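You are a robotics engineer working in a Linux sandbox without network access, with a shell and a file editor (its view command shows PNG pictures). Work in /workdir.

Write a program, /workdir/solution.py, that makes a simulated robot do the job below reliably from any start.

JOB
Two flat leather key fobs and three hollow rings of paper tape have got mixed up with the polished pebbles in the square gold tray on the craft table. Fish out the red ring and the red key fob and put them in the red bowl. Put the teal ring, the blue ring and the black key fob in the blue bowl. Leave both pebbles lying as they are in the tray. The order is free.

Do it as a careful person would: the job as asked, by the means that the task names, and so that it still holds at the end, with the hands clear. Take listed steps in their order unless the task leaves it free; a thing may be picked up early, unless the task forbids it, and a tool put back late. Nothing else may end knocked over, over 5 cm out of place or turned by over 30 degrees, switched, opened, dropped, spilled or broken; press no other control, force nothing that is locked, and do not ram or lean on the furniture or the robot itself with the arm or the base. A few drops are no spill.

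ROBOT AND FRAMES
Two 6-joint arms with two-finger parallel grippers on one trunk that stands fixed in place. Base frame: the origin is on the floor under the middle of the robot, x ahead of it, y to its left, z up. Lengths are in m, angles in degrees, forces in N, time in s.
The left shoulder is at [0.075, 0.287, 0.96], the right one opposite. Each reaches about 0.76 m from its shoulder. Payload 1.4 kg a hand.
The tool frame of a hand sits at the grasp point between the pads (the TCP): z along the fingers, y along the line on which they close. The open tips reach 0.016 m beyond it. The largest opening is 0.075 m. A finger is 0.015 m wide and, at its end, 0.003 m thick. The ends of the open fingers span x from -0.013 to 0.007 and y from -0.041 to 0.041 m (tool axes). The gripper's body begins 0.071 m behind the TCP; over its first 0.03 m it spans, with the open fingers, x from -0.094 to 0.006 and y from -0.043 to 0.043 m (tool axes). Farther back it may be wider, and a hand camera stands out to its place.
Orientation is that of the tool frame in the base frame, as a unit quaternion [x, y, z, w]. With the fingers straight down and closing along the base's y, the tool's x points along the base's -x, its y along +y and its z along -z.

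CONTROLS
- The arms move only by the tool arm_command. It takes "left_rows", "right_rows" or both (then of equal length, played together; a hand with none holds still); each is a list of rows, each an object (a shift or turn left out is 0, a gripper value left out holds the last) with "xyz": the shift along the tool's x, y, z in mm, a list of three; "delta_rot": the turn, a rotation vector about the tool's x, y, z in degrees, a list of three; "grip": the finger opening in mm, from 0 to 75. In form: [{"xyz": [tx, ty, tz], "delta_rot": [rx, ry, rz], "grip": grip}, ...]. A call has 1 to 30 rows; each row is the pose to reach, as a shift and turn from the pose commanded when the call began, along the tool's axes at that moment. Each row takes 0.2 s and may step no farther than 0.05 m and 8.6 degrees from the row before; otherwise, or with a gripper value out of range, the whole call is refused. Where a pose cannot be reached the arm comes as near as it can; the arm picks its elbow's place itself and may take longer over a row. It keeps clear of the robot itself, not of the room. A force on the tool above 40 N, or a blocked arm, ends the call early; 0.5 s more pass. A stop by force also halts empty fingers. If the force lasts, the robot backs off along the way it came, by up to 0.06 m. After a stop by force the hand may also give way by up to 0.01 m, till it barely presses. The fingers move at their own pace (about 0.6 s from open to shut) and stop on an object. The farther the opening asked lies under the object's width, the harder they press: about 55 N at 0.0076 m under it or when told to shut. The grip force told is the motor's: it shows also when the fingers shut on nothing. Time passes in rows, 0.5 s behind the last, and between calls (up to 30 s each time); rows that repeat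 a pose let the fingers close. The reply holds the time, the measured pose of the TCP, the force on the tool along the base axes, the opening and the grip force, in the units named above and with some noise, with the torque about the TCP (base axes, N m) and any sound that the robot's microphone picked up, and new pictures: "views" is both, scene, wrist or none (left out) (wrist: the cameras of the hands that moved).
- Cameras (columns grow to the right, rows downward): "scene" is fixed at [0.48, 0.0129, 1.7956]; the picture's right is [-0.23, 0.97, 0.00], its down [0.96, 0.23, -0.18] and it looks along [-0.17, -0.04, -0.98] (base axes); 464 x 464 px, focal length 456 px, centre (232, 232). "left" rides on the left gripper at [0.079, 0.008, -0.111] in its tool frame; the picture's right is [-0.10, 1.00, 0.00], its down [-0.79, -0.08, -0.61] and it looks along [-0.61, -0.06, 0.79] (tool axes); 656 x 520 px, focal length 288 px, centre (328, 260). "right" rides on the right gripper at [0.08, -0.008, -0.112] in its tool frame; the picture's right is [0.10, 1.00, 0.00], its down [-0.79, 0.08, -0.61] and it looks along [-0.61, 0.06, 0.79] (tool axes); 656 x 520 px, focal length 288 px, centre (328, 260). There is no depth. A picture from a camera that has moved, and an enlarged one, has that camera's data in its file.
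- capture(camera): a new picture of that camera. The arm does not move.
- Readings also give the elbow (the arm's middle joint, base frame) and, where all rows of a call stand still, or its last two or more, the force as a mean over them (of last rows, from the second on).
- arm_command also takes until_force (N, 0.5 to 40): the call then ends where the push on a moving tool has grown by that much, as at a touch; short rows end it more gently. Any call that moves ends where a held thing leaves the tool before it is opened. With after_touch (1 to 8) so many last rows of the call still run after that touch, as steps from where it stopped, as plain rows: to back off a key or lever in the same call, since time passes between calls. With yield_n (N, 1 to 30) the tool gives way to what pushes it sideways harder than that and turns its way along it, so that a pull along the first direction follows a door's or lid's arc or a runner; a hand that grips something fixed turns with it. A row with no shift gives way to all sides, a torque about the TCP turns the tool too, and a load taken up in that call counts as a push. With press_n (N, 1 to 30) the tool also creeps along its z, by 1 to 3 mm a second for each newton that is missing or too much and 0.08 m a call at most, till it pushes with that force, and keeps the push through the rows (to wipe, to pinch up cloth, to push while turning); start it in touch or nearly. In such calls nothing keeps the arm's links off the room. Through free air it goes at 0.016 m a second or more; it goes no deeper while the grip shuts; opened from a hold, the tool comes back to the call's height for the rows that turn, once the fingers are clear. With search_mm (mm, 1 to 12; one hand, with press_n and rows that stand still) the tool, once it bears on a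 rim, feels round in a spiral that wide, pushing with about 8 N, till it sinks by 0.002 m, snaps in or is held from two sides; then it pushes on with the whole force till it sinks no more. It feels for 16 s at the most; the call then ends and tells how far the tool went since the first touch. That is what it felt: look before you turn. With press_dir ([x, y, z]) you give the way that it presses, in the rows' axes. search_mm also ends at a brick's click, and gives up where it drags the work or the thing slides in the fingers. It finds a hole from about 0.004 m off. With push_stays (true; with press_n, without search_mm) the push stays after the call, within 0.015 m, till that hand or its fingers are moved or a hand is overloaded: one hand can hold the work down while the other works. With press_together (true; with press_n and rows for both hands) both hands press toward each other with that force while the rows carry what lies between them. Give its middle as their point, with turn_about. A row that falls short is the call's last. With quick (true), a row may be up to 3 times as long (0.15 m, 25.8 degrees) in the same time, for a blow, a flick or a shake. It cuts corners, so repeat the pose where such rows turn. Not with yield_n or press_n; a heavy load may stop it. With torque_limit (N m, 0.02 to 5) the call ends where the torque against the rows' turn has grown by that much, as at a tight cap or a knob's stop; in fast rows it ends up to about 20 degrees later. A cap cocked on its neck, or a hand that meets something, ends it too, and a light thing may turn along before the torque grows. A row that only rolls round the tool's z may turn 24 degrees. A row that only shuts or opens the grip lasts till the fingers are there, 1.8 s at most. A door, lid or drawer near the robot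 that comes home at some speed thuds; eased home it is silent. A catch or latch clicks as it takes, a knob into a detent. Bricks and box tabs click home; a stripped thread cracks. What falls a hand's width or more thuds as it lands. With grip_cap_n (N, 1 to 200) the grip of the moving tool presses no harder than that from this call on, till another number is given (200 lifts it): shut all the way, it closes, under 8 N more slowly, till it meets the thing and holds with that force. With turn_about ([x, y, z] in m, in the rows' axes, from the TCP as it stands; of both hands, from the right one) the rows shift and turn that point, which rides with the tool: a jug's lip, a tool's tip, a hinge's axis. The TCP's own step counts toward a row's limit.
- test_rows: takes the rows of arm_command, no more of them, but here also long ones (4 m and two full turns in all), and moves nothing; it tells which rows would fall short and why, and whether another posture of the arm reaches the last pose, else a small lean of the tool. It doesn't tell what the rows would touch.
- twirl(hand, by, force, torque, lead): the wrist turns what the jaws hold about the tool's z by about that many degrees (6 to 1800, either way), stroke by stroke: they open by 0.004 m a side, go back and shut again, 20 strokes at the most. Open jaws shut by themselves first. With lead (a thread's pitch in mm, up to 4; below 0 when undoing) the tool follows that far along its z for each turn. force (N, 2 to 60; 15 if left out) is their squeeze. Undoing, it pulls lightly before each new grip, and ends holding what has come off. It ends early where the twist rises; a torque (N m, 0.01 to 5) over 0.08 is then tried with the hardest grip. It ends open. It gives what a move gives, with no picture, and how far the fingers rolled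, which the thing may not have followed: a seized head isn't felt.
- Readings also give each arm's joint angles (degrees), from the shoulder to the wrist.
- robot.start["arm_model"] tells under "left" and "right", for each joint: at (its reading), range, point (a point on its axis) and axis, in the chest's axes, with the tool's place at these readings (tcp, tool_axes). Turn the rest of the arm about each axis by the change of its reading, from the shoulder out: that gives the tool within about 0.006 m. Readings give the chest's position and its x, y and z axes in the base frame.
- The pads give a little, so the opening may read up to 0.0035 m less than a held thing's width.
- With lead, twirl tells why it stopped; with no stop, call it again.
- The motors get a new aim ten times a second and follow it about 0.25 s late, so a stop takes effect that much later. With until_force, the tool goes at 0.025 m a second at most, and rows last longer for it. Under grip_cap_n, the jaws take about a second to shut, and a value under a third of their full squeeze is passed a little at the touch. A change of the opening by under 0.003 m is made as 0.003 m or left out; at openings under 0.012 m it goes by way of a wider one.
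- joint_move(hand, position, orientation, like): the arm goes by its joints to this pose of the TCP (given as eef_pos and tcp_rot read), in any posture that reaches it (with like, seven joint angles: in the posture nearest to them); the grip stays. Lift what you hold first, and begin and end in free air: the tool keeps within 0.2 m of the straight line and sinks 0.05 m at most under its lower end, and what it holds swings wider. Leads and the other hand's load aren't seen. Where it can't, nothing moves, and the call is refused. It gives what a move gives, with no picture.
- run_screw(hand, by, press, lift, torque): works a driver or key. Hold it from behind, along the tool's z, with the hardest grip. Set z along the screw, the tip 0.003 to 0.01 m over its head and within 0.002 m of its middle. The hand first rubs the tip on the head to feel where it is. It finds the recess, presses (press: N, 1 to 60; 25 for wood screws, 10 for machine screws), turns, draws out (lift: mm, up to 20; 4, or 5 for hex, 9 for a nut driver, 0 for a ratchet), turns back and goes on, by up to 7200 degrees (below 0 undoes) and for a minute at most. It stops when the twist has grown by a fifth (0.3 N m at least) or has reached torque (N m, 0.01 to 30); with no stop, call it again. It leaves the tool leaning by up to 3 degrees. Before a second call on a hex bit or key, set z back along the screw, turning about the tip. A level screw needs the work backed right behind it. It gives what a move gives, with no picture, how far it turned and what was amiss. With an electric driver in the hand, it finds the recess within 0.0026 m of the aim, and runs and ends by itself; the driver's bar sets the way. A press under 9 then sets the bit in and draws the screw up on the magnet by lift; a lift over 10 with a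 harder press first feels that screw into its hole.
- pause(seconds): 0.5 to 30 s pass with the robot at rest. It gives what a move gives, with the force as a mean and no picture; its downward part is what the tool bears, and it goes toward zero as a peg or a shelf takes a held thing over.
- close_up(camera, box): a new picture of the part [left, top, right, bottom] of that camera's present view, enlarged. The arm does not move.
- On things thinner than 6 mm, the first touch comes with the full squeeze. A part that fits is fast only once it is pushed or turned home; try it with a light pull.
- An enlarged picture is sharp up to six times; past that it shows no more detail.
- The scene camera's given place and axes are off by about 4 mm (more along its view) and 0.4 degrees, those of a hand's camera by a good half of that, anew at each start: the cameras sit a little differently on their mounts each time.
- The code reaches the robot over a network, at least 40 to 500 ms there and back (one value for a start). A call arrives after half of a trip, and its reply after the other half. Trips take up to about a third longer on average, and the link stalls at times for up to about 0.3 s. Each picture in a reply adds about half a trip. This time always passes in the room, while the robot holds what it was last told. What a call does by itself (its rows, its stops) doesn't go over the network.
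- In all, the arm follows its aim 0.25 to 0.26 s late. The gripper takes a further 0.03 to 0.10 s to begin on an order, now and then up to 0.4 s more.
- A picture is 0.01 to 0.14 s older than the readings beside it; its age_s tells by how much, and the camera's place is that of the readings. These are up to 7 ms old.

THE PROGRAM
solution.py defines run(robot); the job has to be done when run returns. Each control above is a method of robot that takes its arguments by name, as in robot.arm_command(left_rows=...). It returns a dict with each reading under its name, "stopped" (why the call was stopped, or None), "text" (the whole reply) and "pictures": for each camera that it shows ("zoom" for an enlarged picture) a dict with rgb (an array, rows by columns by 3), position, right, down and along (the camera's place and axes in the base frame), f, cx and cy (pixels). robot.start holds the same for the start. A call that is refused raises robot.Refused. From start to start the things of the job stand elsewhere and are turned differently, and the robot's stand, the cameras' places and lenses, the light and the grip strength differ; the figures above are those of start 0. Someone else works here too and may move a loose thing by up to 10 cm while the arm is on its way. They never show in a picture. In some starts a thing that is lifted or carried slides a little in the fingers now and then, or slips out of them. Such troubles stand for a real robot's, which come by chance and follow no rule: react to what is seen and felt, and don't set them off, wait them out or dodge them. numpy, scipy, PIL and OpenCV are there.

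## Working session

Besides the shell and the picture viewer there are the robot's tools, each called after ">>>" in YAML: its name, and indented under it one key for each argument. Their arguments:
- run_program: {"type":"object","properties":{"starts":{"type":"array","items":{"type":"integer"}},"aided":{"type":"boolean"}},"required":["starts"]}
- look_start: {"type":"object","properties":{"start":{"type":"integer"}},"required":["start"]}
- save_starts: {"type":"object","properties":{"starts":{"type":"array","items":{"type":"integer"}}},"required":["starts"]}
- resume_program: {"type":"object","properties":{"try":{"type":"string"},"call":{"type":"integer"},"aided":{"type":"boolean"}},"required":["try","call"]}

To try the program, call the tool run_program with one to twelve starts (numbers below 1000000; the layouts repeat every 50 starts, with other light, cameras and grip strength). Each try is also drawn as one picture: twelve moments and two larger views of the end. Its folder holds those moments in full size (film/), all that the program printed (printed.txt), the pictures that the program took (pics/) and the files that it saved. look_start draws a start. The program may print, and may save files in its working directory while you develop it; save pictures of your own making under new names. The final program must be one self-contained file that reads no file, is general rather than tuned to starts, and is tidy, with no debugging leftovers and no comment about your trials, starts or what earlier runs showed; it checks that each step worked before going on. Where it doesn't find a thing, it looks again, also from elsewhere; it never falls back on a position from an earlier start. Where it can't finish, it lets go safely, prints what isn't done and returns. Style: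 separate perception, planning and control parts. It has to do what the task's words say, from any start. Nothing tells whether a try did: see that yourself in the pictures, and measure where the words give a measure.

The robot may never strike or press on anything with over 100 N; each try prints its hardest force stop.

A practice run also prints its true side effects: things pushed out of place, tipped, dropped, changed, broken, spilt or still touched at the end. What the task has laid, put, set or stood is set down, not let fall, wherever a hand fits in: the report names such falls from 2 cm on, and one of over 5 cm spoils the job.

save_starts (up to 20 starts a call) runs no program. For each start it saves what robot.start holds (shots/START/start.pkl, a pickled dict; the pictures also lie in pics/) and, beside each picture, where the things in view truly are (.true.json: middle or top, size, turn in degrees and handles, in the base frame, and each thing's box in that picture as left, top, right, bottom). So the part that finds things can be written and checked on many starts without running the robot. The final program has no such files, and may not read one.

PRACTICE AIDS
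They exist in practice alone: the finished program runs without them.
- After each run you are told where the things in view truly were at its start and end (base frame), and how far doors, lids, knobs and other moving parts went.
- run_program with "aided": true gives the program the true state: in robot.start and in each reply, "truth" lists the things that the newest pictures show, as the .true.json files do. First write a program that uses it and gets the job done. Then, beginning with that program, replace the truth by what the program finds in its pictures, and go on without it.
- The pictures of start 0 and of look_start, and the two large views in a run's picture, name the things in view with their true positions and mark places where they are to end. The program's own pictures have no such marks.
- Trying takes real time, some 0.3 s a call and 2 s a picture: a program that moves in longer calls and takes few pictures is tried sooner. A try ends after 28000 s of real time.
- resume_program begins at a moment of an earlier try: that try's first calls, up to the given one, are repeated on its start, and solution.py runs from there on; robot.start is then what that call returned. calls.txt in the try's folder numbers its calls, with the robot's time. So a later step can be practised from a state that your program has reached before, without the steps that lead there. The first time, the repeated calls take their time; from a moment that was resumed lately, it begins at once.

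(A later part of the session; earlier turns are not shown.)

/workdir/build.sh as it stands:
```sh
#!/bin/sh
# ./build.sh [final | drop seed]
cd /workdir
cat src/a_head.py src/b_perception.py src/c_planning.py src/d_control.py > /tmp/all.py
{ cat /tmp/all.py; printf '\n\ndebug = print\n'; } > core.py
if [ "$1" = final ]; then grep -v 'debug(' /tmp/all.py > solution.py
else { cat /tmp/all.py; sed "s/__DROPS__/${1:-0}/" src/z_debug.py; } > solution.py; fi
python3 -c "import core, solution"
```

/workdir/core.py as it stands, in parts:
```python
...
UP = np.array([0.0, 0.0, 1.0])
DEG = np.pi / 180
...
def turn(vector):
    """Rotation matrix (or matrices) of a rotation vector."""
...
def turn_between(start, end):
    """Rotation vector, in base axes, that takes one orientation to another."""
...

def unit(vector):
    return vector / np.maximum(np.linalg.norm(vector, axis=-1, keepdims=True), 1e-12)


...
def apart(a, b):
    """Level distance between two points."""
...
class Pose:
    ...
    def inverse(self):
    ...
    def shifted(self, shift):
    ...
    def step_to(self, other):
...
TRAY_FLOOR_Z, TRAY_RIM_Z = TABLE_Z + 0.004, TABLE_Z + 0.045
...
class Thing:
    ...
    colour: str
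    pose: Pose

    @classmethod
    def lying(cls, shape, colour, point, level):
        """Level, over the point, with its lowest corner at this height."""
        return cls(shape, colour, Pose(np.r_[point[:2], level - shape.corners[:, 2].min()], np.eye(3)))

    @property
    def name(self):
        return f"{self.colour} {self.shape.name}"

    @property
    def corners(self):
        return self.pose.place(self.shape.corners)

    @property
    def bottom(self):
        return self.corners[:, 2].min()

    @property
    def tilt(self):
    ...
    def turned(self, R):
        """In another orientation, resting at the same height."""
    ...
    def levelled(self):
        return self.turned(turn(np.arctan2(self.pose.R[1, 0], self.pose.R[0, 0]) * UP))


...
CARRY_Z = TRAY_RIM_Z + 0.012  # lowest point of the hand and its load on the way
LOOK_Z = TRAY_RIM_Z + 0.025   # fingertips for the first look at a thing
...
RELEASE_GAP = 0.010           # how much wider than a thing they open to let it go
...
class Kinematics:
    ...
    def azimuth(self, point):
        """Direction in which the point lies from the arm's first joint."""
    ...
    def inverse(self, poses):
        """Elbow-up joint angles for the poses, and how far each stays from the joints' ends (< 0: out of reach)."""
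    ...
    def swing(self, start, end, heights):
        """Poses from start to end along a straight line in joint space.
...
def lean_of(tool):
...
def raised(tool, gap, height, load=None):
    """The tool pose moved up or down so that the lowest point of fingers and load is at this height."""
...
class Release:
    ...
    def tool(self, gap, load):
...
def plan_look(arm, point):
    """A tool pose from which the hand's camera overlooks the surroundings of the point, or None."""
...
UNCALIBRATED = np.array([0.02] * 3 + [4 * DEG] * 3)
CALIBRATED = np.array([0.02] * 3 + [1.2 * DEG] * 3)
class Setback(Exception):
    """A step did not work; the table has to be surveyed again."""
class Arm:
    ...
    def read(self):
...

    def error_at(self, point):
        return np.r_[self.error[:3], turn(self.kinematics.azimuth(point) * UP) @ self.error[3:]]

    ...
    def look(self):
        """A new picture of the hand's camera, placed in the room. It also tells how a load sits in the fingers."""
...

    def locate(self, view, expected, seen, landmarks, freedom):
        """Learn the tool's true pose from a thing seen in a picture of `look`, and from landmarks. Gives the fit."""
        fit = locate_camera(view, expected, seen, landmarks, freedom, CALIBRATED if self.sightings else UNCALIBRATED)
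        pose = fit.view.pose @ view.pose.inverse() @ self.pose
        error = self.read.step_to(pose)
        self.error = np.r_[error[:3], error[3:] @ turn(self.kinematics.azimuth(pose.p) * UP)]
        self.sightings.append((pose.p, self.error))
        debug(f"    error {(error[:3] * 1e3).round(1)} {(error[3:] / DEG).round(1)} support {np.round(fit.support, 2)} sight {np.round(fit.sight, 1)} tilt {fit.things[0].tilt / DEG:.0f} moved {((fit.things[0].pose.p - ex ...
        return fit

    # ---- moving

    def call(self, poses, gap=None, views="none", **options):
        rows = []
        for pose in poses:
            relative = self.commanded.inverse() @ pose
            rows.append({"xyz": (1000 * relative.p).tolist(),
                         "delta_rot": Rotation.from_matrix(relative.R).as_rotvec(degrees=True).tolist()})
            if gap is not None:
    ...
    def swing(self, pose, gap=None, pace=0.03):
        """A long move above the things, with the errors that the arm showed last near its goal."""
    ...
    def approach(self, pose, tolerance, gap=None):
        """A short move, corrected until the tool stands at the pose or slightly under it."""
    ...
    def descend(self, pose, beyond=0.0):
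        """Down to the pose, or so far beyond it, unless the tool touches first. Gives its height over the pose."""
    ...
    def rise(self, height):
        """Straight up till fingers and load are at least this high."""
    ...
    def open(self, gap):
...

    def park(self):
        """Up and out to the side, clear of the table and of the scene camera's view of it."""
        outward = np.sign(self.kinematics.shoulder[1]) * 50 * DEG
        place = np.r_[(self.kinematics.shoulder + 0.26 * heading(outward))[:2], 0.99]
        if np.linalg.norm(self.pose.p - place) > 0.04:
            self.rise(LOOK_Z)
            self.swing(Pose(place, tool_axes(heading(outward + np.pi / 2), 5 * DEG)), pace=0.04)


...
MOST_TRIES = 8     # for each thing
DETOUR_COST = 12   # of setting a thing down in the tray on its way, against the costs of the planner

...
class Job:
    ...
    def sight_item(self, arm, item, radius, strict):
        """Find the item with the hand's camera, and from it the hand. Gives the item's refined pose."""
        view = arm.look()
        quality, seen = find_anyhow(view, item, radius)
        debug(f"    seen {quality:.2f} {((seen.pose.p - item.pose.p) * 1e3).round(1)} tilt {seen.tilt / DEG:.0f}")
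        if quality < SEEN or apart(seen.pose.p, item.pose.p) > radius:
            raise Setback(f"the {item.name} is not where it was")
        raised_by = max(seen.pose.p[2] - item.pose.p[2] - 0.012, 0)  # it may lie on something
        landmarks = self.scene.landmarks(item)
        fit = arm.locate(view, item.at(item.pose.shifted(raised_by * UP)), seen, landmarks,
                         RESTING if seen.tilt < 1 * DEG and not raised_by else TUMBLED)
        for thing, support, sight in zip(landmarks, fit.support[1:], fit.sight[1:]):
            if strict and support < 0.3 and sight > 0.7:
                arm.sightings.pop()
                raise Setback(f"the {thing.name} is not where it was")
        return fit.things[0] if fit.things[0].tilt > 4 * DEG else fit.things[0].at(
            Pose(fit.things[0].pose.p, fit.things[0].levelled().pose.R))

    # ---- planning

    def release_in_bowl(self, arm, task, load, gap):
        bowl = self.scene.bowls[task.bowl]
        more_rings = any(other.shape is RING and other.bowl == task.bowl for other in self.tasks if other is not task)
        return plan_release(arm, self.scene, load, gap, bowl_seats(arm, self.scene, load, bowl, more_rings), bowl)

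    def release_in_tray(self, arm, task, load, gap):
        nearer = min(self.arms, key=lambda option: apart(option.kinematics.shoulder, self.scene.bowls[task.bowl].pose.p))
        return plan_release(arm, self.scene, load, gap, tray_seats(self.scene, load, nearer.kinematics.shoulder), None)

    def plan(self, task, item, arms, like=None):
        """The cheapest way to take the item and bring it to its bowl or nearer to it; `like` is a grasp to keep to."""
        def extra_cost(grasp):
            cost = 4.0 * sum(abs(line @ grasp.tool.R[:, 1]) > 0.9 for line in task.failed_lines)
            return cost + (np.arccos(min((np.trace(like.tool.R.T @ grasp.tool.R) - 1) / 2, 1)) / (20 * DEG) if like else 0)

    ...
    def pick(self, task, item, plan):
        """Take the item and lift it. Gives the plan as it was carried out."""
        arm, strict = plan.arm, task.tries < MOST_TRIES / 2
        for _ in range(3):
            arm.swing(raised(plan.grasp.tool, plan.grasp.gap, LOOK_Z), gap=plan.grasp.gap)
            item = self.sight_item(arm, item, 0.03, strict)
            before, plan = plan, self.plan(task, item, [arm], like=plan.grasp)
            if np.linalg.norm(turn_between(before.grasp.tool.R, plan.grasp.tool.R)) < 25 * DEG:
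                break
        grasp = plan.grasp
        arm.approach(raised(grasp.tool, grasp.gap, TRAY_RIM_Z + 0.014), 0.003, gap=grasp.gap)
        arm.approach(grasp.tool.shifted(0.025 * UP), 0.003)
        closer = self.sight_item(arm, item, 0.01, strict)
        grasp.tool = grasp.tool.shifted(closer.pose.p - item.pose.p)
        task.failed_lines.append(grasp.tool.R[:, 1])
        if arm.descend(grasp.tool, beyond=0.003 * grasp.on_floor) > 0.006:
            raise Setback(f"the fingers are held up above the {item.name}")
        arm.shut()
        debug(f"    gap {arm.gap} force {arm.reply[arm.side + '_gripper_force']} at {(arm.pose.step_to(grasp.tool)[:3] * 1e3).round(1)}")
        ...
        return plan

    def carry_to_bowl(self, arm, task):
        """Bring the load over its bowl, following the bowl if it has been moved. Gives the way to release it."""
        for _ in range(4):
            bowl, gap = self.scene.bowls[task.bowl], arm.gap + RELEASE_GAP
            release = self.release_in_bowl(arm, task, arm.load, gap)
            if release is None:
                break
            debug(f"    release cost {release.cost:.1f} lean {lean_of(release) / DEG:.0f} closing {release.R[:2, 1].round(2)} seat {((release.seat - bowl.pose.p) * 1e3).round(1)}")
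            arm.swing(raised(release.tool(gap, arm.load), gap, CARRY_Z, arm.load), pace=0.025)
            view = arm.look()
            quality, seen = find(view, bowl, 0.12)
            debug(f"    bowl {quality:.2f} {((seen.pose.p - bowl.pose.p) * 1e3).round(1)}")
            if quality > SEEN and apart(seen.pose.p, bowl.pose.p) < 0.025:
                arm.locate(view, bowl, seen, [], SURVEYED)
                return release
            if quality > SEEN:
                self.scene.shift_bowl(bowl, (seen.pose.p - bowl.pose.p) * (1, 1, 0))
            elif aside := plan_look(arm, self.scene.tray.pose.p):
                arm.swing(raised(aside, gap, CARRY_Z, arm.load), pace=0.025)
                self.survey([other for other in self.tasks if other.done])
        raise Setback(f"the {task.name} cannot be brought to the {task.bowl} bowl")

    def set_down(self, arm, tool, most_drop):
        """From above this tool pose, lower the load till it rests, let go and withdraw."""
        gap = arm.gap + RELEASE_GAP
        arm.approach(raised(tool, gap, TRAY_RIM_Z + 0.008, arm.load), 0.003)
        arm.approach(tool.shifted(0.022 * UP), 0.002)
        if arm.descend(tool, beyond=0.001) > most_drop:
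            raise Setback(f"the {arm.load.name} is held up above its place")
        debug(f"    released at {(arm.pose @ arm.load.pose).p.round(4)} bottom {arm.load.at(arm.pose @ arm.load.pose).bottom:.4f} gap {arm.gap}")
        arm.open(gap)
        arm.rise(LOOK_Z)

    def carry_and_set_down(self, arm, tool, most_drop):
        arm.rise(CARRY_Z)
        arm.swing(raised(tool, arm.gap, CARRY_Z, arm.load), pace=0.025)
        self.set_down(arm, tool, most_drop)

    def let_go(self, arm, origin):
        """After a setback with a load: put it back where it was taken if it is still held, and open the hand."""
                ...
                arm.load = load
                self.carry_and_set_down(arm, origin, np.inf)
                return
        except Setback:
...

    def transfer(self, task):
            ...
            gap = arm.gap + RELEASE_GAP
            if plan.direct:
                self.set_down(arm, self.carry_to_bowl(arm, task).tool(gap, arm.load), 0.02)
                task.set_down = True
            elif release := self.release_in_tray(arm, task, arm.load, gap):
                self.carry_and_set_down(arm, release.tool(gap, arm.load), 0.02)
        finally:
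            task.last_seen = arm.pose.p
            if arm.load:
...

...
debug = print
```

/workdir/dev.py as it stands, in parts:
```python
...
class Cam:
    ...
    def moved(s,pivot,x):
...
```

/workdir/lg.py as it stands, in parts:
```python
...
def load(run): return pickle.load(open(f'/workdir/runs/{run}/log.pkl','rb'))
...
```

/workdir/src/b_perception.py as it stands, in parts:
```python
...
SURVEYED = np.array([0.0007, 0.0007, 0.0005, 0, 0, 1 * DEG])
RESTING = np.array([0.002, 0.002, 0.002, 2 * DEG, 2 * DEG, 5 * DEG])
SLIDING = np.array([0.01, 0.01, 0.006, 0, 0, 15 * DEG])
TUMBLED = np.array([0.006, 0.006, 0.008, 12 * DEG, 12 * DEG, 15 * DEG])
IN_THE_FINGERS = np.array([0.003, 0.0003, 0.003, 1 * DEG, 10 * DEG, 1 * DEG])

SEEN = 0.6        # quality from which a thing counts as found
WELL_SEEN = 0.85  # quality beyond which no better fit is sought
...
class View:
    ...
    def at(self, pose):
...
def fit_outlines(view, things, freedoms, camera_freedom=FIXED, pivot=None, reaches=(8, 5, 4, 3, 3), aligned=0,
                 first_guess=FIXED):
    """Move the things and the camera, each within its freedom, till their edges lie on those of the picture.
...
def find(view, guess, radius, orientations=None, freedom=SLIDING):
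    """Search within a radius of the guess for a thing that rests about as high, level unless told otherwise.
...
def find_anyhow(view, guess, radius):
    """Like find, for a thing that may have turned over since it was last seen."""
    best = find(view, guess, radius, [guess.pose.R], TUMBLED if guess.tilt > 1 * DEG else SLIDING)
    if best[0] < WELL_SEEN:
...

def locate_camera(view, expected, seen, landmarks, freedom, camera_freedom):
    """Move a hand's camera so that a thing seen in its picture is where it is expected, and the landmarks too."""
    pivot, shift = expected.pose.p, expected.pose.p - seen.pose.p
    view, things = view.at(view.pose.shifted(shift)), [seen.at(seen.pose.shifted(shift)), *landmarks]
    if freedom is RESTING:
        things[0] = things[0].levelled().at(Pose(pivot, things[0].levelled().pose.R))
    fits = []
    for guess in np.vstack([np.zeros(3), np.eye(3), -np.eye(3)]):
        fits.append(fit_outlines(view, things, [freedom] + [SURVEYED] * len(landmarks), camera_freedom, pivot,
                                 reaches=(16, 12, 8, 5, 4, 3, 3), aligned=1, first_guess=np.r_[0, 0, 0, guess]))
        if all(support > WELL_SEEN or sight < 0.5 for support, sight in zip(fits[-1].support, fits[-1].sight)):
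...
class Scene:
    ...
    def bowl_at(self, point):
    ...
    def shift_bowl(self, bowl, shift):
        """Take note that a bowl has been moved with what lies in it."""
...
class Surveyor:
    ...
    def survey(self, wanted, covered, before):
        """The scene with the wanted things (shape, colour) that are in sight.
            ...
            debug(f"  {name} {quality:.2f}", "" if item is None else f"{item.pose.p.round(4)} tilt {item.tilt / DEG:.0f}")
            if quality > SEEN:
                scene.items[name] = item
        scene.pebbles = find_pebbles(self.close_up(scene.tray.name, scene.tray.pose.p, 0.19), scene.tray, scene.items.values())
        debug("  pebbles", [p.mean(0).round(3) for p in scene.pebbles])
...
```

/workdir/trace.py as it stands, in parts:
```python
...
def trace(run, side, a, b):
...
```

```bash
cd /workdir && python3 - <<'EOF'
p='src/b_perception.py'; s=open(p).read()
s=s.replace('''SLIDING = np.array([0.01, 0.01, 0.006, 0, 0, 15 * DEG])
''','''SLIDING = np.array([0.01, 0.01, 0.006, 0, 0, 15 * DEG])
ROCKING = np.array([0.01, 0.01, 0.008, 3 * DEG, 3 * DEG, 15 * DEG])
''')
s=s.replace('''    best = find(view, guess, radius, [guess.pose.R], TUMBLED if guess.tilt > 1 * DEG else SLIDING)''',
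'''    best = find(view, guess, radius, [guess.pose.R], TUMBLED if guess.tilt > 1 * DEG else ROCKING)''')
old=s[s.index('def locate_camera'):s.index('    fits = []\n    for guess in')]
new='''def locate_camera(view, expected, seen, landmarks, freedom, camera_freedom):
    """Move a hand's camera so that a thing seen in its picture is where it is expected, and the landmarks too."""
    view = view.at(view.pose.shifted(expected.pose.p - seen.pose.p))
'''
s=s.replace(old,new)
s=s.replace('''        fits.append(fit_outlines(view, things, [freedom] + [SURVEYED] * len(landmarks), camera_freedom, pivot,
                                 reaches=(16, 12, 8, 5, 4, 3, 3), aligned=1, first_guess=np.r_[0, 0, 0, guess]))''',
'''        fits.append(fit_outlines(view, [expected, *landmarks], [freedom] + [SURVEYED] * len(landmarks), camera_freedom,
                                 expected.pose.p, (16, 12, 8, 5, 4, 3, 3), aligned=1, first_guess=np.r_[0, 0, 0, guess]))''')
s=s.replace('''            if quality > SEEN:
                scene.items[name] = item
''','''            if quality > (SEEN + 0.15 if name in covered else SEEN):
                scene.items[name] = item
''')
open(p,'w').write(s)

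p='src/a_head.py'; s=open(p).read()
s=s.replace('''        return self.turned(turn(np.arctan2(self.pose.R[1, 0], self.pose.R[0, 0]) * UP))''',
'''        return self.at(Pose(self.pose.p, turn(np.arctan2(self.pose.R[1, 0], self.pose.R[0, 0]) * UP)))''')
open(p,'w').write(s)

p='src/d_control.py'; s=open(p).read()
old=s[s.index('    def locate(self'):s.index('    # ---- moving')]
new='''    def learn(self, view, fitted):
        """Learn the tool's true pose from a picture of `look` and the place that its camera has been fitted to."""
        pose = fitted.pose @ view.pose.inverse() @ self.pose
        error = self.read.step_to(pose)
        self.error = np.r_[error[:3], error[3:] @ turn(self.kinematics.azimuth(pose.p) * UP)]
        self.sightings.append((pose.p, self.error))
        debug(f"    error {(error[:3] * 1e3).round(1)} {(error[3:] / DEG).round(1)} mount {self.mount[0]:.2f}")

'''
s=s.replace(old,new)
s=s.replace('''    def error_at(self, point):''','''    @property
    def uncertainty(self):
        return CALIBRATED if self.sightings else UNCALIBRATED

    def error_at(self, point):''')
old=s[s.index('        raised_by = max(seen'):s.index('    # ---- planning')]
new='''        raised_by = max(seen.pose.p[2] - item.pose.p[2] - 0.012, 0)  # it may lie on something
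        level = item.tilt < 1 * DEG and seen.tilt < 3 * arm.uncertainty[3] + 2 * DEG and not raised_by
        expected = item.at(Pose(item.pose.p + raised_by * UP, (seen.levelled() if level else seen).pose.R))
        landmarks = self.scene.landmarks(item)
        fit = locate_camera(view, expected, seen, landmarks, RESTING if level else TUMBLED, arm.uncertainty)
        debug(f"    support {np.round(fit.support, 2)} sight {np.round(fit.sight, 1)} tilt {fit.things[0].tilt / DEG:.0f} moved {((fit.things[0].pose.p - item.pose.p) * 1e3).round(1)}")
        for thing, support, sight in zip(landmarks, fit.support[1:], fit.sight[1:]):
            if strict and support < 0.3 and sight > 0.7:
                raise Setback(f"the {thing.name} is not where it was")
        arm.learn(view, fit.view)
        return fit.things[0] if fit.things[0].tilt > 4 * DEG else fit.things[0].levelled()

    def sight_bowl(self, arm, bowl, radius):
        """Find the bowl with the hand's camera, and from it the hand. Gives the bowl as seen, or None."""
        view = arm.look()
        quality, seen = find(view, bowl, radius, freedom=ROCKING)
        debug(f"    bowl {quality:.2f} {((seen.pose.p - bowl.pose.p) * 1e3).round(1)} tilt {seen.tilt / DEG:.0f}")
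        if quality < SEEN:
            return None
        if apart(seen.pose.p, bowl.pose.p) > MOST_DRIFT:
            return bowl.at(bowl.pose.shifted((seen.pose.p - bowl.pose.p) * (1, 1, 0)))
        arm.learn(view, locate_camera(view, bowl, seen, [], SURVEYED, arm.uncertainty).view)
        return bowl

'''
s=s.replace(old,new)
s=s.replace('''            return cost + (np.arccos(min((np.trace(like.tool.R.T @ grasp.tool.R) - 1) / 2, 1)) / (20 * DEG) if like else 0)''',
'''            return cost + (angle_between(like.tool.R, grasp.tool.R) / (20 * DEG) if like else 0)''')
s=s.replace('''np.linalg.norm(turn_between(before.grasp.tool.R, plan.grasp.tool.R)) < 25 * DEG''','''angle_between(before.grasp.tool.R, plan.grasp.tool.R) < 25 * DEG''')
old=s[s.index('    def carry_to_bowl'):s.index('    def let_go')]
new='''    def carry_to_bowl(self, arm, task):
        """Bring the load over its bowl, following the bowl if it has been moved. Gives the way to release it."""
        for _ in range(4):
            bowl, gap = self.scene.bowls[task.bowl], arm.release_gap
            release = self.release_in_bowl(arm, task, arm.load, gap)
            if release is None:
                break
            debug(f"    release cost {release.cost:.1f} lean {lean_of(release) / DEG:.0f} closing {release.R[:2, 1].round(2)} seat {((release.seat - bowl.pose.p) * 1e3).round(1)}")
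            arm.carry_over(release.tool(gap, arm.load))
            seen = self.sight_bowl(arm, bowl, 0.12)
            if seen is bowl:
                return release
            if seen:
                self.scene.shift_bowl(bowl, seen.pose.p - bowl.pose.p)
            elif aside := plan_look(arm, self.scene.tray.pose.p):
                arm.carry_over(aside)
                self.survey([other for other in self.tasks if other.done])
        raise Setback(f"the {task.name} cannot be brought to the {task.bowl} bowl")

    def set_into_bowl(self, arm, task):
        """Set the load down in its bowl. Where it comes to rest too high, lift it and aim again."""
        for most_height in (0.006, 0.006, 0.018):
            release, bowl = self.carry_to_bowl(arm, task), self.scene.bowls[task.bowl]
            arm.hover(release.tool(arm.release_gap, arm.load))
            seen = self.sight_bowl(arm, bowl, 0.02)
            if seen in (bowl, None) and arm.descend(release.tool(arm.release_gap, arm.load), beyond=0.001) < most_height:
                arm.release()
                task.set_down = True
                return
        raise Setback(f"the {task.name} is held up above its place")

'''
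s=s.replace(old,new)
s=s.replace('''                self.carry_and_set_down(arm, origin, np.inf)
''','''                arm.put_down(origin, np.inf)
''')
old=s[s.index('            arm.rise(CARRY_Z)\n            gap = arm.gap + RELEASE_GAP'):s.index('        finally:\n            task.last_seen')]
new='''            if plan.direct:
                self.set_into_bowl(arm, task)
            elif release := self.release_in_tray(arm, task, arm.load, arm.release_gap):
                arm.put_down(release.tool(arm.release_gap, arm.load), 0.018)
'''
s=s.replace(old,new)
s=s.replace('''    def park(self):''','''    def carry_over(self, pose):
        """Lift the load and bring it to above this tool pose."""
        self.rise(CARRY_Z)
        self.swing(raised(pose, self.gap, CARRY_Z, self.load), pace=0.025)

    def hover(self, pose, gap=None):
        """From above, come down to a little over this tool pose, lining up before the level of the rims."""
        self.approach(raised(pose, gap or self.gap, TRAY_RIM_Z + 0.010, self.load), 0.003, gap)
        self.approach(pose.shifted(0.024 * UP), 0.003)

    def release(self):
        debug(f"    released at {(self.pose @ self.load.pose).p.round(4)} bottom {self.load.at(self.pose @ self.load.pose).bottom:.4f} gap {self.gap}")
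        self.open(self.release_gap)
        self.rise(LOOK_Z)

    def put_down(self, pose, most_height):
        """Carry the load to this tool pose and let it go there, unless it comes to rest too high."""
        self.carry_over(pose)
        self.hover(pose)
        if self.descend(pose, beyond=0.001) > most_height:
            raise Setback(f"the {self.load.name} is held up above its place")
        self.release()

    def park(self):''')
s=s.replace('''    @property
    def pose(self):''','''    @property
    def release_gap(self):
        return self.gap + RELEASE_GAP

    @property
    def pose(self):''')
s=s.replace('''        arm.approach(raised(grasp.tool, grasp.gap, TRAY_RIM_Z + 0.014), 0.003, gap=grasp.gap)
        arm.approach(grasp.tool.shifted(0.025 * UP), 0.003)
        closer = self.sight_item(arm, item, 0.01, strict)''','''        arm.hover(grasp.tool, grasp.gap)
        closer = self.sight_item(arm, item, 0.012, strict)''')
s=s.replace('''DETOUR_COST = 12   #''','''MOST_DRIFT = 0.025  # a thing seen farther than this from its place has been moved; else the hand is off
DETOUR_COST = 12   #''')
open(p,'w').write(s)

p='src/a_head.py'; s=open(p).read()
s=s.replace('''def unit(vector):''','''def angle_between(start, end):
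    return np.arccos(np.clip((np.trace(start.T @ end) - 1) / 2, -1, 1))


def unit(vector):''')
open(p,'w').write(s)
EOF
./build.sh; cp core.py old/core_006.py; cat t6.py; grep -n 'levelled\|\.locate(' src/*.py
```

```text
import sys,time,json; from lg import *; from perc import *
np.set_printoptions(suppress=True, linewidth=220, precision=3)
# bowls and tray in overviews; items in tray zooms and bowl zooms
for run in ('004_start0','004_start2','004_start19'):
    L=load(run)
    ks=[k for k,(n,kw,r) in enumerate(L) if n=='capture']
    for k in (ks[0],ks[-1]):
        v=View.of(L[k][2]['pictures']['scene']); z=View.of(L[k+1][2]['pictures']['zoom'])
        t=time.time(); out=[]
        for c in ('red','blue'):
            q,b=find(v,Thing.lying(BOWL,c,WORK_AREA,BOWL_RIM_Z),0.55); out.append(f"{c} bowl {q:.2f} {b.pose.p[:2]}")
        q,tr=find(v,Thing.lying(TRAY,'gold',WORK_AREA,TRAY_RIM_Z),0.3)
        f=fit_outlines(z,[tr],[SLIDING]); tr=f.things[0]
        out.append(f"tray {q:.2f} {f.support[0]:.2f} {tr.pose.p[:2]}")
        for s,c in ((RING,'red'),(RING,'teal'),(RING,'blue'),(FOB,'red'),(FOB,'black')):
            q,i=find(z,Thing.lying(s,c,tr.pose.p,TRAY_FLOOR_Z),0.18); out.append(f"{i.name} {q:.2f} {(i.pose.p-tr.pose.p)[:2]}")
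        print(run,k,'%.1fs'%(time.time()-t),' | '.join(out))
    for k,c in ((len(L)-2,'red'),(len(L)-1,'blue')):
        z=View.of(L[k][2]['pictures']['zoom']); p=z.on_plane((232,232),BOWL_RIM_Z)
        # reduce to the scale of a wide zoom
        sc=1.0; rgb=cv2.resize(z.rgb,None,fx=sc,fy=sc,interpolation=cv2.INTER_AREA)
        z=View(rgb,z.pose,z.focal*sc,(z.centre+.5)*sc-.5,np.ones(rgb.shape[:2],np.float32))
        q,b=find(z,Thing.lying(BOWL,c,p,BOWL_RIM_Z),0.03); out=[f"{c} bowl {q:.2f}"]
        for s,cc in ((RING,'red'),(RING,'teal'),(RING,'blue'),(FOB,'red'),(FOB,'black')):
            for tl in (False,True):
                q,i=find(z,Thing.lying(s,cc,p,BOWL_FLOOR_Z),0.06,tl)
                if q>0.2: out.append(f"{i.name}{'*' if tl else ''} {q:.2f} {(i.pose.p-b.pose.p)[:2]} t{i.tilt/DEG:.0f}")
        print('   ',' | '.join(out))
src/a_head.py:168:    def levelled(self):
src/d_control.py:312:        expected = item.at(Pose(item.pose.p + raised_by * UP, (seen.levelled() if level else seen).pose.R))
src/d_control.py:320:        return fit.things[0] if fit.things[0].tilt > 4 * DEG else fit.things[0].levelled()
```

```bash
cd /workdir && python3 - <<'EOF'
p='src/b_perception.py'; s=open(p).read()
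s=s.replace('''            if quality > (SEEN + 0.15 if name in covered else SEEN):
''','''            if quality > WELL_SEEN or quality > SEEN and (name not in covered or scene.bowl_at(item.pose.p)):
''')
open(p,'w').write(s)
EOF
./build.sh; cp core.py old/core_006.py; cat > brief.sh <<'EOF'
#!/bin/sh
# short form of a run's debug.txt
for r in "$@"; do echo "=== $r"; grep -e PRINT -e TASK -e 'TEST' -e 'seen ' -e 'bowl [01]\.[0-9][0-9] \[.*tilt' -e 'in hand' -e 'plan .*direct False' -e 'look around' -e Trace -e Error -e short -e cpu /workdir/runs/$r/debug.txt | cut -c1-110 | awk '/TASK/{printf "\n%s |",$0;next} /seen /&&!/PRINT/{printf " s%s",$2;next} /^    bowl/{printf " b%s",$2;next} /in hand/{printf " h%s",$3;next} {printf " <%s>",$0}'; echo; done
EOF
chmod +x brief.sh
```

```text
(no output)
```

>>> run_program:
  starts: [1,3,4,5,6,7]

```text
start 1: the program ran to its end; ended at 265 s after 194 calls; force stops 0; side effects: none; picture: runs/006_start1/film.png
truly, at the start (base frame, m): paper tape roll middle [0.475, -0.1, 0.812], turned 90.0 degrees; cat bowl middle [0.475, -0.336, 0.82], turned 3.0 degrees; paper tape roll middle [0.475, 0.005, 0.812], turned 90.0 degrees; cat bowl middle [0.38, 0.295, 0.82], turned -25.0 degrees; paper tape roll middle [0.36, -0.05, 0.812], turned 90.0 degrees; leather key fob middle [0.405, 0.015, 0.806], turned -180.0 degrees; leather key fob middle [0.405, -0.115, 0.806], turned -180.0 degrees; gold tray middle [0.425, -0.05, 0.822], turned 90.0 degrees; polished pebble middle [0.44, -0.048, 0.813], turned -180.0 degrees; polished pebble middle [0.515, -0.047, 0.813], turned 90.0 degrees; badge blank middle [0.63, 0.33, 0.802], turned 90.0 degrees; badge blank middle [0.63, 0.27, 0.802], turned 90.0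 degrees; felt flower middle [0.61, -0.24, 0.804], turned 90.0 degrees; badge blank middle [0.63, 0.39, 0.802], turned 90.0 degrees; wooden heart plaque middle [0.645, 0.17, 0.804], turned 90.0 degrees; thread spool middle [0.63, 0.48, 0.826], turned 90.0 degrees
truly, at the end (base frame, m): paper tape roll middle [0.476, -0.336, 0.816], turned 60.0 degrees; cat bowl middle [0.475, -0.336, 0.82], turned 3.0 degrees; paper tape roll middle [0.407, 0.295, 0.816], turned 129.0 degrees; cat bowl middle [0.38, 0.295, 0.82], turned -25.0 degrees; paper tape roll middle [0.354, 0.294, 0.816], turned 139.0 degrees; leather key fob middle [0.379, 0.295, 0.807], turned -90.0 degrees; leather key fob middle [0.474, -0.337, 0.807], turned 89.0 degrees; leftover yarn ball middle [0.61, -0.58, 0.825], turned 90.0 degrees; steel bobbin middle [0.61, 0.58, 0.806], turned 90.0 degrees; thread spool middle [0.63, 0.53, 0.826], turned 90.0 degrees; thread spool middle [0.63, 0.48, 0.826], turned 90.0 degrees; steel bobbin middle [0.61, 0.62, 0.806], turned 90.0 degrees
Done: all five things were set down and seen in their bowls.

start 3: the program ran to its end; ended at 273 s after 180 calls; force stops 0; side effects: none; picture: runs/006_start3/film.png
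truly, at the start (base frame, m): paper tape roll middle [0.525, -0.05, 0.812], turned 90.0 degrees; cat bowl middle [0.43, -0.231, 0.82], turned 22.0 degrees; paper tape roll middle [0.525, 0.055, 0.812], turned 90.0 degrees; cat bowl middle [0.436, 0.325, 0.82], turned 124.0 degrees; paper tape roll middle [0.41, 0.0, 0.812], turned 90.0 degrees; leather key fob middle [0.455, 0.065, 0.806], turned -180.0 degrees; leather key fob middle [0.455, -0.065, 0.806], turned -180.0 degrees; leather key fob middle [0.68, -0.28, 0.802], turned 90.0 degrees; felt flower middle [0.66, -0.19, 0.804], turned 90.0 degrees; gold tray middle [0.475, 0.0, 0.822], turned 90.0 degrees; polished pebble middle [0.49, 0.002, 0.813], turned 180.0 degrees; leftover yarn ball middle [0.66, -0.53, 0.825], turned 90.0 degrees; polished pebble middle [0.565, 0.003, 0.813], turned 90.0 degrees; wooden star plaque middle [0.686, -0.11, 0.804], turned 90.0 degrees; resin pendant mould middle [0.67, -0.01, 0.808], turned 90.0 degrees; settled paint bottle middle [0.78, -0.49, 0.847], turned 90.0 degrees
truly, at the end (base frame, m): paper tape roll middle [0.432, -0.23, 0.816], turned 70.0 degrees; cat bowl middle [0.43, -0.231, 0.82], turned 22.0 degrees; paper tape roll middle [0.46, 0.327, 0.816], turned 118.0 degrees; cat bowl middle [0.436, 0.325, 0.82], turned 124.0 degrees; paper tape roll middle [0.413, 0.322, 0.816], turned 140.0 degrees; leather key fob middle [0.435, 0.326, 0.807], turned -80.0 degrees; leather key fob middle [0.429, -0.233, 0.807], turned 99.0 degrees
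Done: all five things were set down and seen in their bowls.

start 4: the program ran to its end; ended at 244 s after 176 calls; force stops 0; side effects: none; picture: runs/006_start4/film.png
truly, at the start (base frame, m): paper tape roll middle [0.575, -0.1, 0.812], turned 90.0 degrees; cat bowl middle [0.477, -0.311, 0.82], turned 11.0 degrees; paper tape roll middle [0.575, 0.005, 0.812], turned 90.0 degrees; cat bowl middle [0.459, 0.263, 0.82], turned 12.0 degrees; paper tape roll middle [0.46, -0.05, 0.812], turned 90.0 degrees; leather key fob middle [0.505, 0.015, 0.806], turned -180.0 degrees; leather key fob middle [0.505, -0.115, 0.806], turned -180.0 degrees; gold tray middle [0.525, -0.05, 0.822], turned 90.0 degrees; polished pebble middle [0.54, -0.048, 0.813], turned -180.0 degrees; polished pebble middle [0.615, -0.047, 0.813], turned 90.0 degrees
truly, at the end (base frame, m): paper tape roll middle [0.481, -0.311, 0.816], turned 78.0 degrees; cat bowl middle [0.477, -0.311, 0.82], turned 11.0 degrees; paper tape roll middle [0.483, 0.261, 0.816], turned 101.0 degrees; cat bowl middle [0.459, 0.263, 0.82], turned 12.0 degrees; paper tape roll middle [0.434, 0.265, 0.816], turned 131.0 degrees; leather key fob middle [0.458, 0.264, 0.807], turned -100.0 degrees; leather key fob middle [0.476, -0.312, 0.807], turned 90.0 degrees
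Done: all five things were set down and seen in their bowls.

start 5: the program ran to its end; ended at 598 s after 371 calls; force stops 0; side effects: none; picture: runs/006_start5/film.png
truly, at the start (base frame, m): paper tape roll middle [0.475, -0.05, 0.812], turned 90.0 degrees; cat bowl middle [0.498, -0.22, 0.82], turned -91.0 degrees; paper tape roll middle [0.475, 0.055, 0.812], turned 90.0 degrees; cat bowl middle [0.435, 0.328, 0.82], turned -17.0 degrees; paper tape roll middle [0.36, 0.0, 0.812], turned 90.0 degrees; leather key fob middle [0.405, 0.065, 0.806], turned -180.0 degrees; leather key fob middle [0.405, -0.065, 0.806], turned -180.0 degrees; leather key fob middle [0.63, -0.28, 0.802], turned 90.0 degrees; felt flower middle [0.61, -0.19, 0.804], turned 90.0 degrees; gold tray middle [0.425, 0.0, 0.822], turned 90.0 degrees; polished pebble middle [0.44, 0.002, 0.813], turned 180.0 degrees; leftover yarn ball middle [0.61, -0.53, 0.825], turned 90.0 degrees; wooden star plaque middle [0.636, -0.11, 0.804], turned 90.0 degrees; polished pebble middle [0.515, 0.003, 0.813], turned 90.0 degrees; resin pendant mould middle [0.62, -0.01, 0.808], turned 90.0 degrees; settled paint bottle middle [0.73, -0.49, 0.847], turned 90.0 degrees
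truly, at the end (base frame, m): paper tape roll middle [0.495, -0.221, 0.816], turned 68.0 degrees; cat bowl middle [0.498, -0.22, 0.82], turned -91.0 degrees; paper tape roll middle [0.465, 0.331, 0.816], turned 116.0 degrees; cat bowl middle [0.438, 0.328, 0.82], turned -17.0 degrees; paper tape roll middle [0.412, 0.325, 0.816], turned 149.0 degrees; leather key fob middle [0.436, 0.33, 0.807], turned -89.0 degrees; leather key fob middle [0.497, -0.221, 0.807], turned 111.0 degrees; leftover yarn ball middle [0.61, -0.53, 0.825], turned 90.0 degrees; thread spool middle [0.63, 0.53, 0.826], turned 90.0 degrees; steel bobbin middle [0.61, 0.63, 0.806], turned 90.0 degrees; thread spool middle [0.63, 0.58, 0.826], turned 90.0 degrees
Setback: stopped in row 6 (right hand): the held thing left the tool; the commanded pose i
Setback: the fingers missed the red key fob
Setback: the red key fob has left the fingers
Setback: the fingers are held up above the red key fob
Setback: the fingers are held up above the red key fob
Setback: the fingers are held up above the red key fob
Setback: the fingers are held up above the red key fob
Setback: the black key fob is not where it was
Done: all five things were set down and seen in their bowls.

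start 6: the program ran to its end; ended at 273 s after 182 calls; force stops 0; side effects: none; picture: runs/006_start6/film.png
truly, at the start (base frame, m): paper tape roll middle [0.575, -0.1, 0.812], turned 90.0 degrees; cat bowl middle [0.524, -0.27, 0.82], turned -167.0 degrees; paper tape roll middle [0.575, 0.005, 0.812], turned 90.0 degrees; cat bowl middle [0.475, 0.183, 0.82], turned 105.0 degrees; paper tape roll middle [0.46, -0.05, 0.812], turned 90.0 degrees; leather key fob middle [0.505, 0.015, 0.806], turned -180.0 degrees; leather key fob middle [0.505, -0.115, 0.806], turned -180.0 degrees; gold tray middle [0.525, -0.05, 0.822], turned 90.0 degrees; polished pebble middle [0.54, -0.048, 0.813], turned 180.0 degrees; polished pebble middle [0.615, -0.047, 0.813], turned 90.0 degrees
truly, at the end (base frame, m): paper tape roll middle [0.456, -0.309, 0.816], turned 68.0 degrees; cat bowl middle [0.453, -0.309, 0.82], turned -167.0 degrees; paper tape roll middle [0.494, 0.178, 0.816], turned 90.0 degrees; cat bowl middle [0.475, 0.183, 0.82], turned 105.0 degrees; paper tape roll middle [0.45, 0.188, 0.816], turned 120.0 degrees; leather key fob middle [0.474, 0.186, 0.807], turned -110.0 degrees; leather key fob middle [0.454, -0.308, 0.807], turned 89.0 degrees
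Done: all five things were set down and seen in their bowls.

start 7: the program ran to its end; ended at 404 s after 275 calls; force stops 0; side effects: none; picture: runs/006_start7/film.png
truly, at the start (base frame, m): paper tape roll middle [0.575, -0.1, 0.812], turned 90.0 degrees; cat bowl middle [0.463, -0.327, 0.82], turned 79.0 degrees; paper tape roll middle [0.575, 0.005, 0.812], turned 90.0 degrees; cat bowl middle [0.594, 0.171, 0.82], turned -105.0 degrees; paper tape roll middle [0.46, -0.05, 0.812], turned 90.0 degrees; leather key fob middle [0.505, 0.015, 0.806], turned -180.0 degrees; leather key fob middle [0.505, -0.115, 0.806], turned -180.0 degrees; gold tray middle [0.525, -0.05, 0.822], turned 90.0 degrees; polished pebble middle [0.54, -0.048, 0.813], turned -180.0 degrees; polished pebble middle [0.615, -0.047, 0.813], turned 90.0 degrees
truly, at the end (base frame, m): paper tape roll middle [0.462, -0.325, 0.816], turned 126.0 degrees; cat bowl middle [0.463, -0.327, 0.82], turned 78.0 degrees; paper tape roll middle [0.613, 0.168, 0.815], turned 101.0 degrees; cat bowl middle [0.593, 0.17, 0.82], turned -104.0 degrees; paper tape roll middle [0.569, 0.175, 0.816], turned 121.0 degrees; leather key fob middle [0.584, 0.173, 0.807], turned 169.0 degrees; leather key fob middle [0.461, -0.329, 0.807], turned 153.0 degrees
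Setback: stopped in row 8 (right hand): the held thing left the tool; the commanded pose i
Setback: stopped in row 1 (right hand): the held thing left the tool; the commanded pose i
Setback: the fingers missed the red key fob
Setback: the black key fob is not where it was
Done: all five things were set down and seen in their bowls.
```

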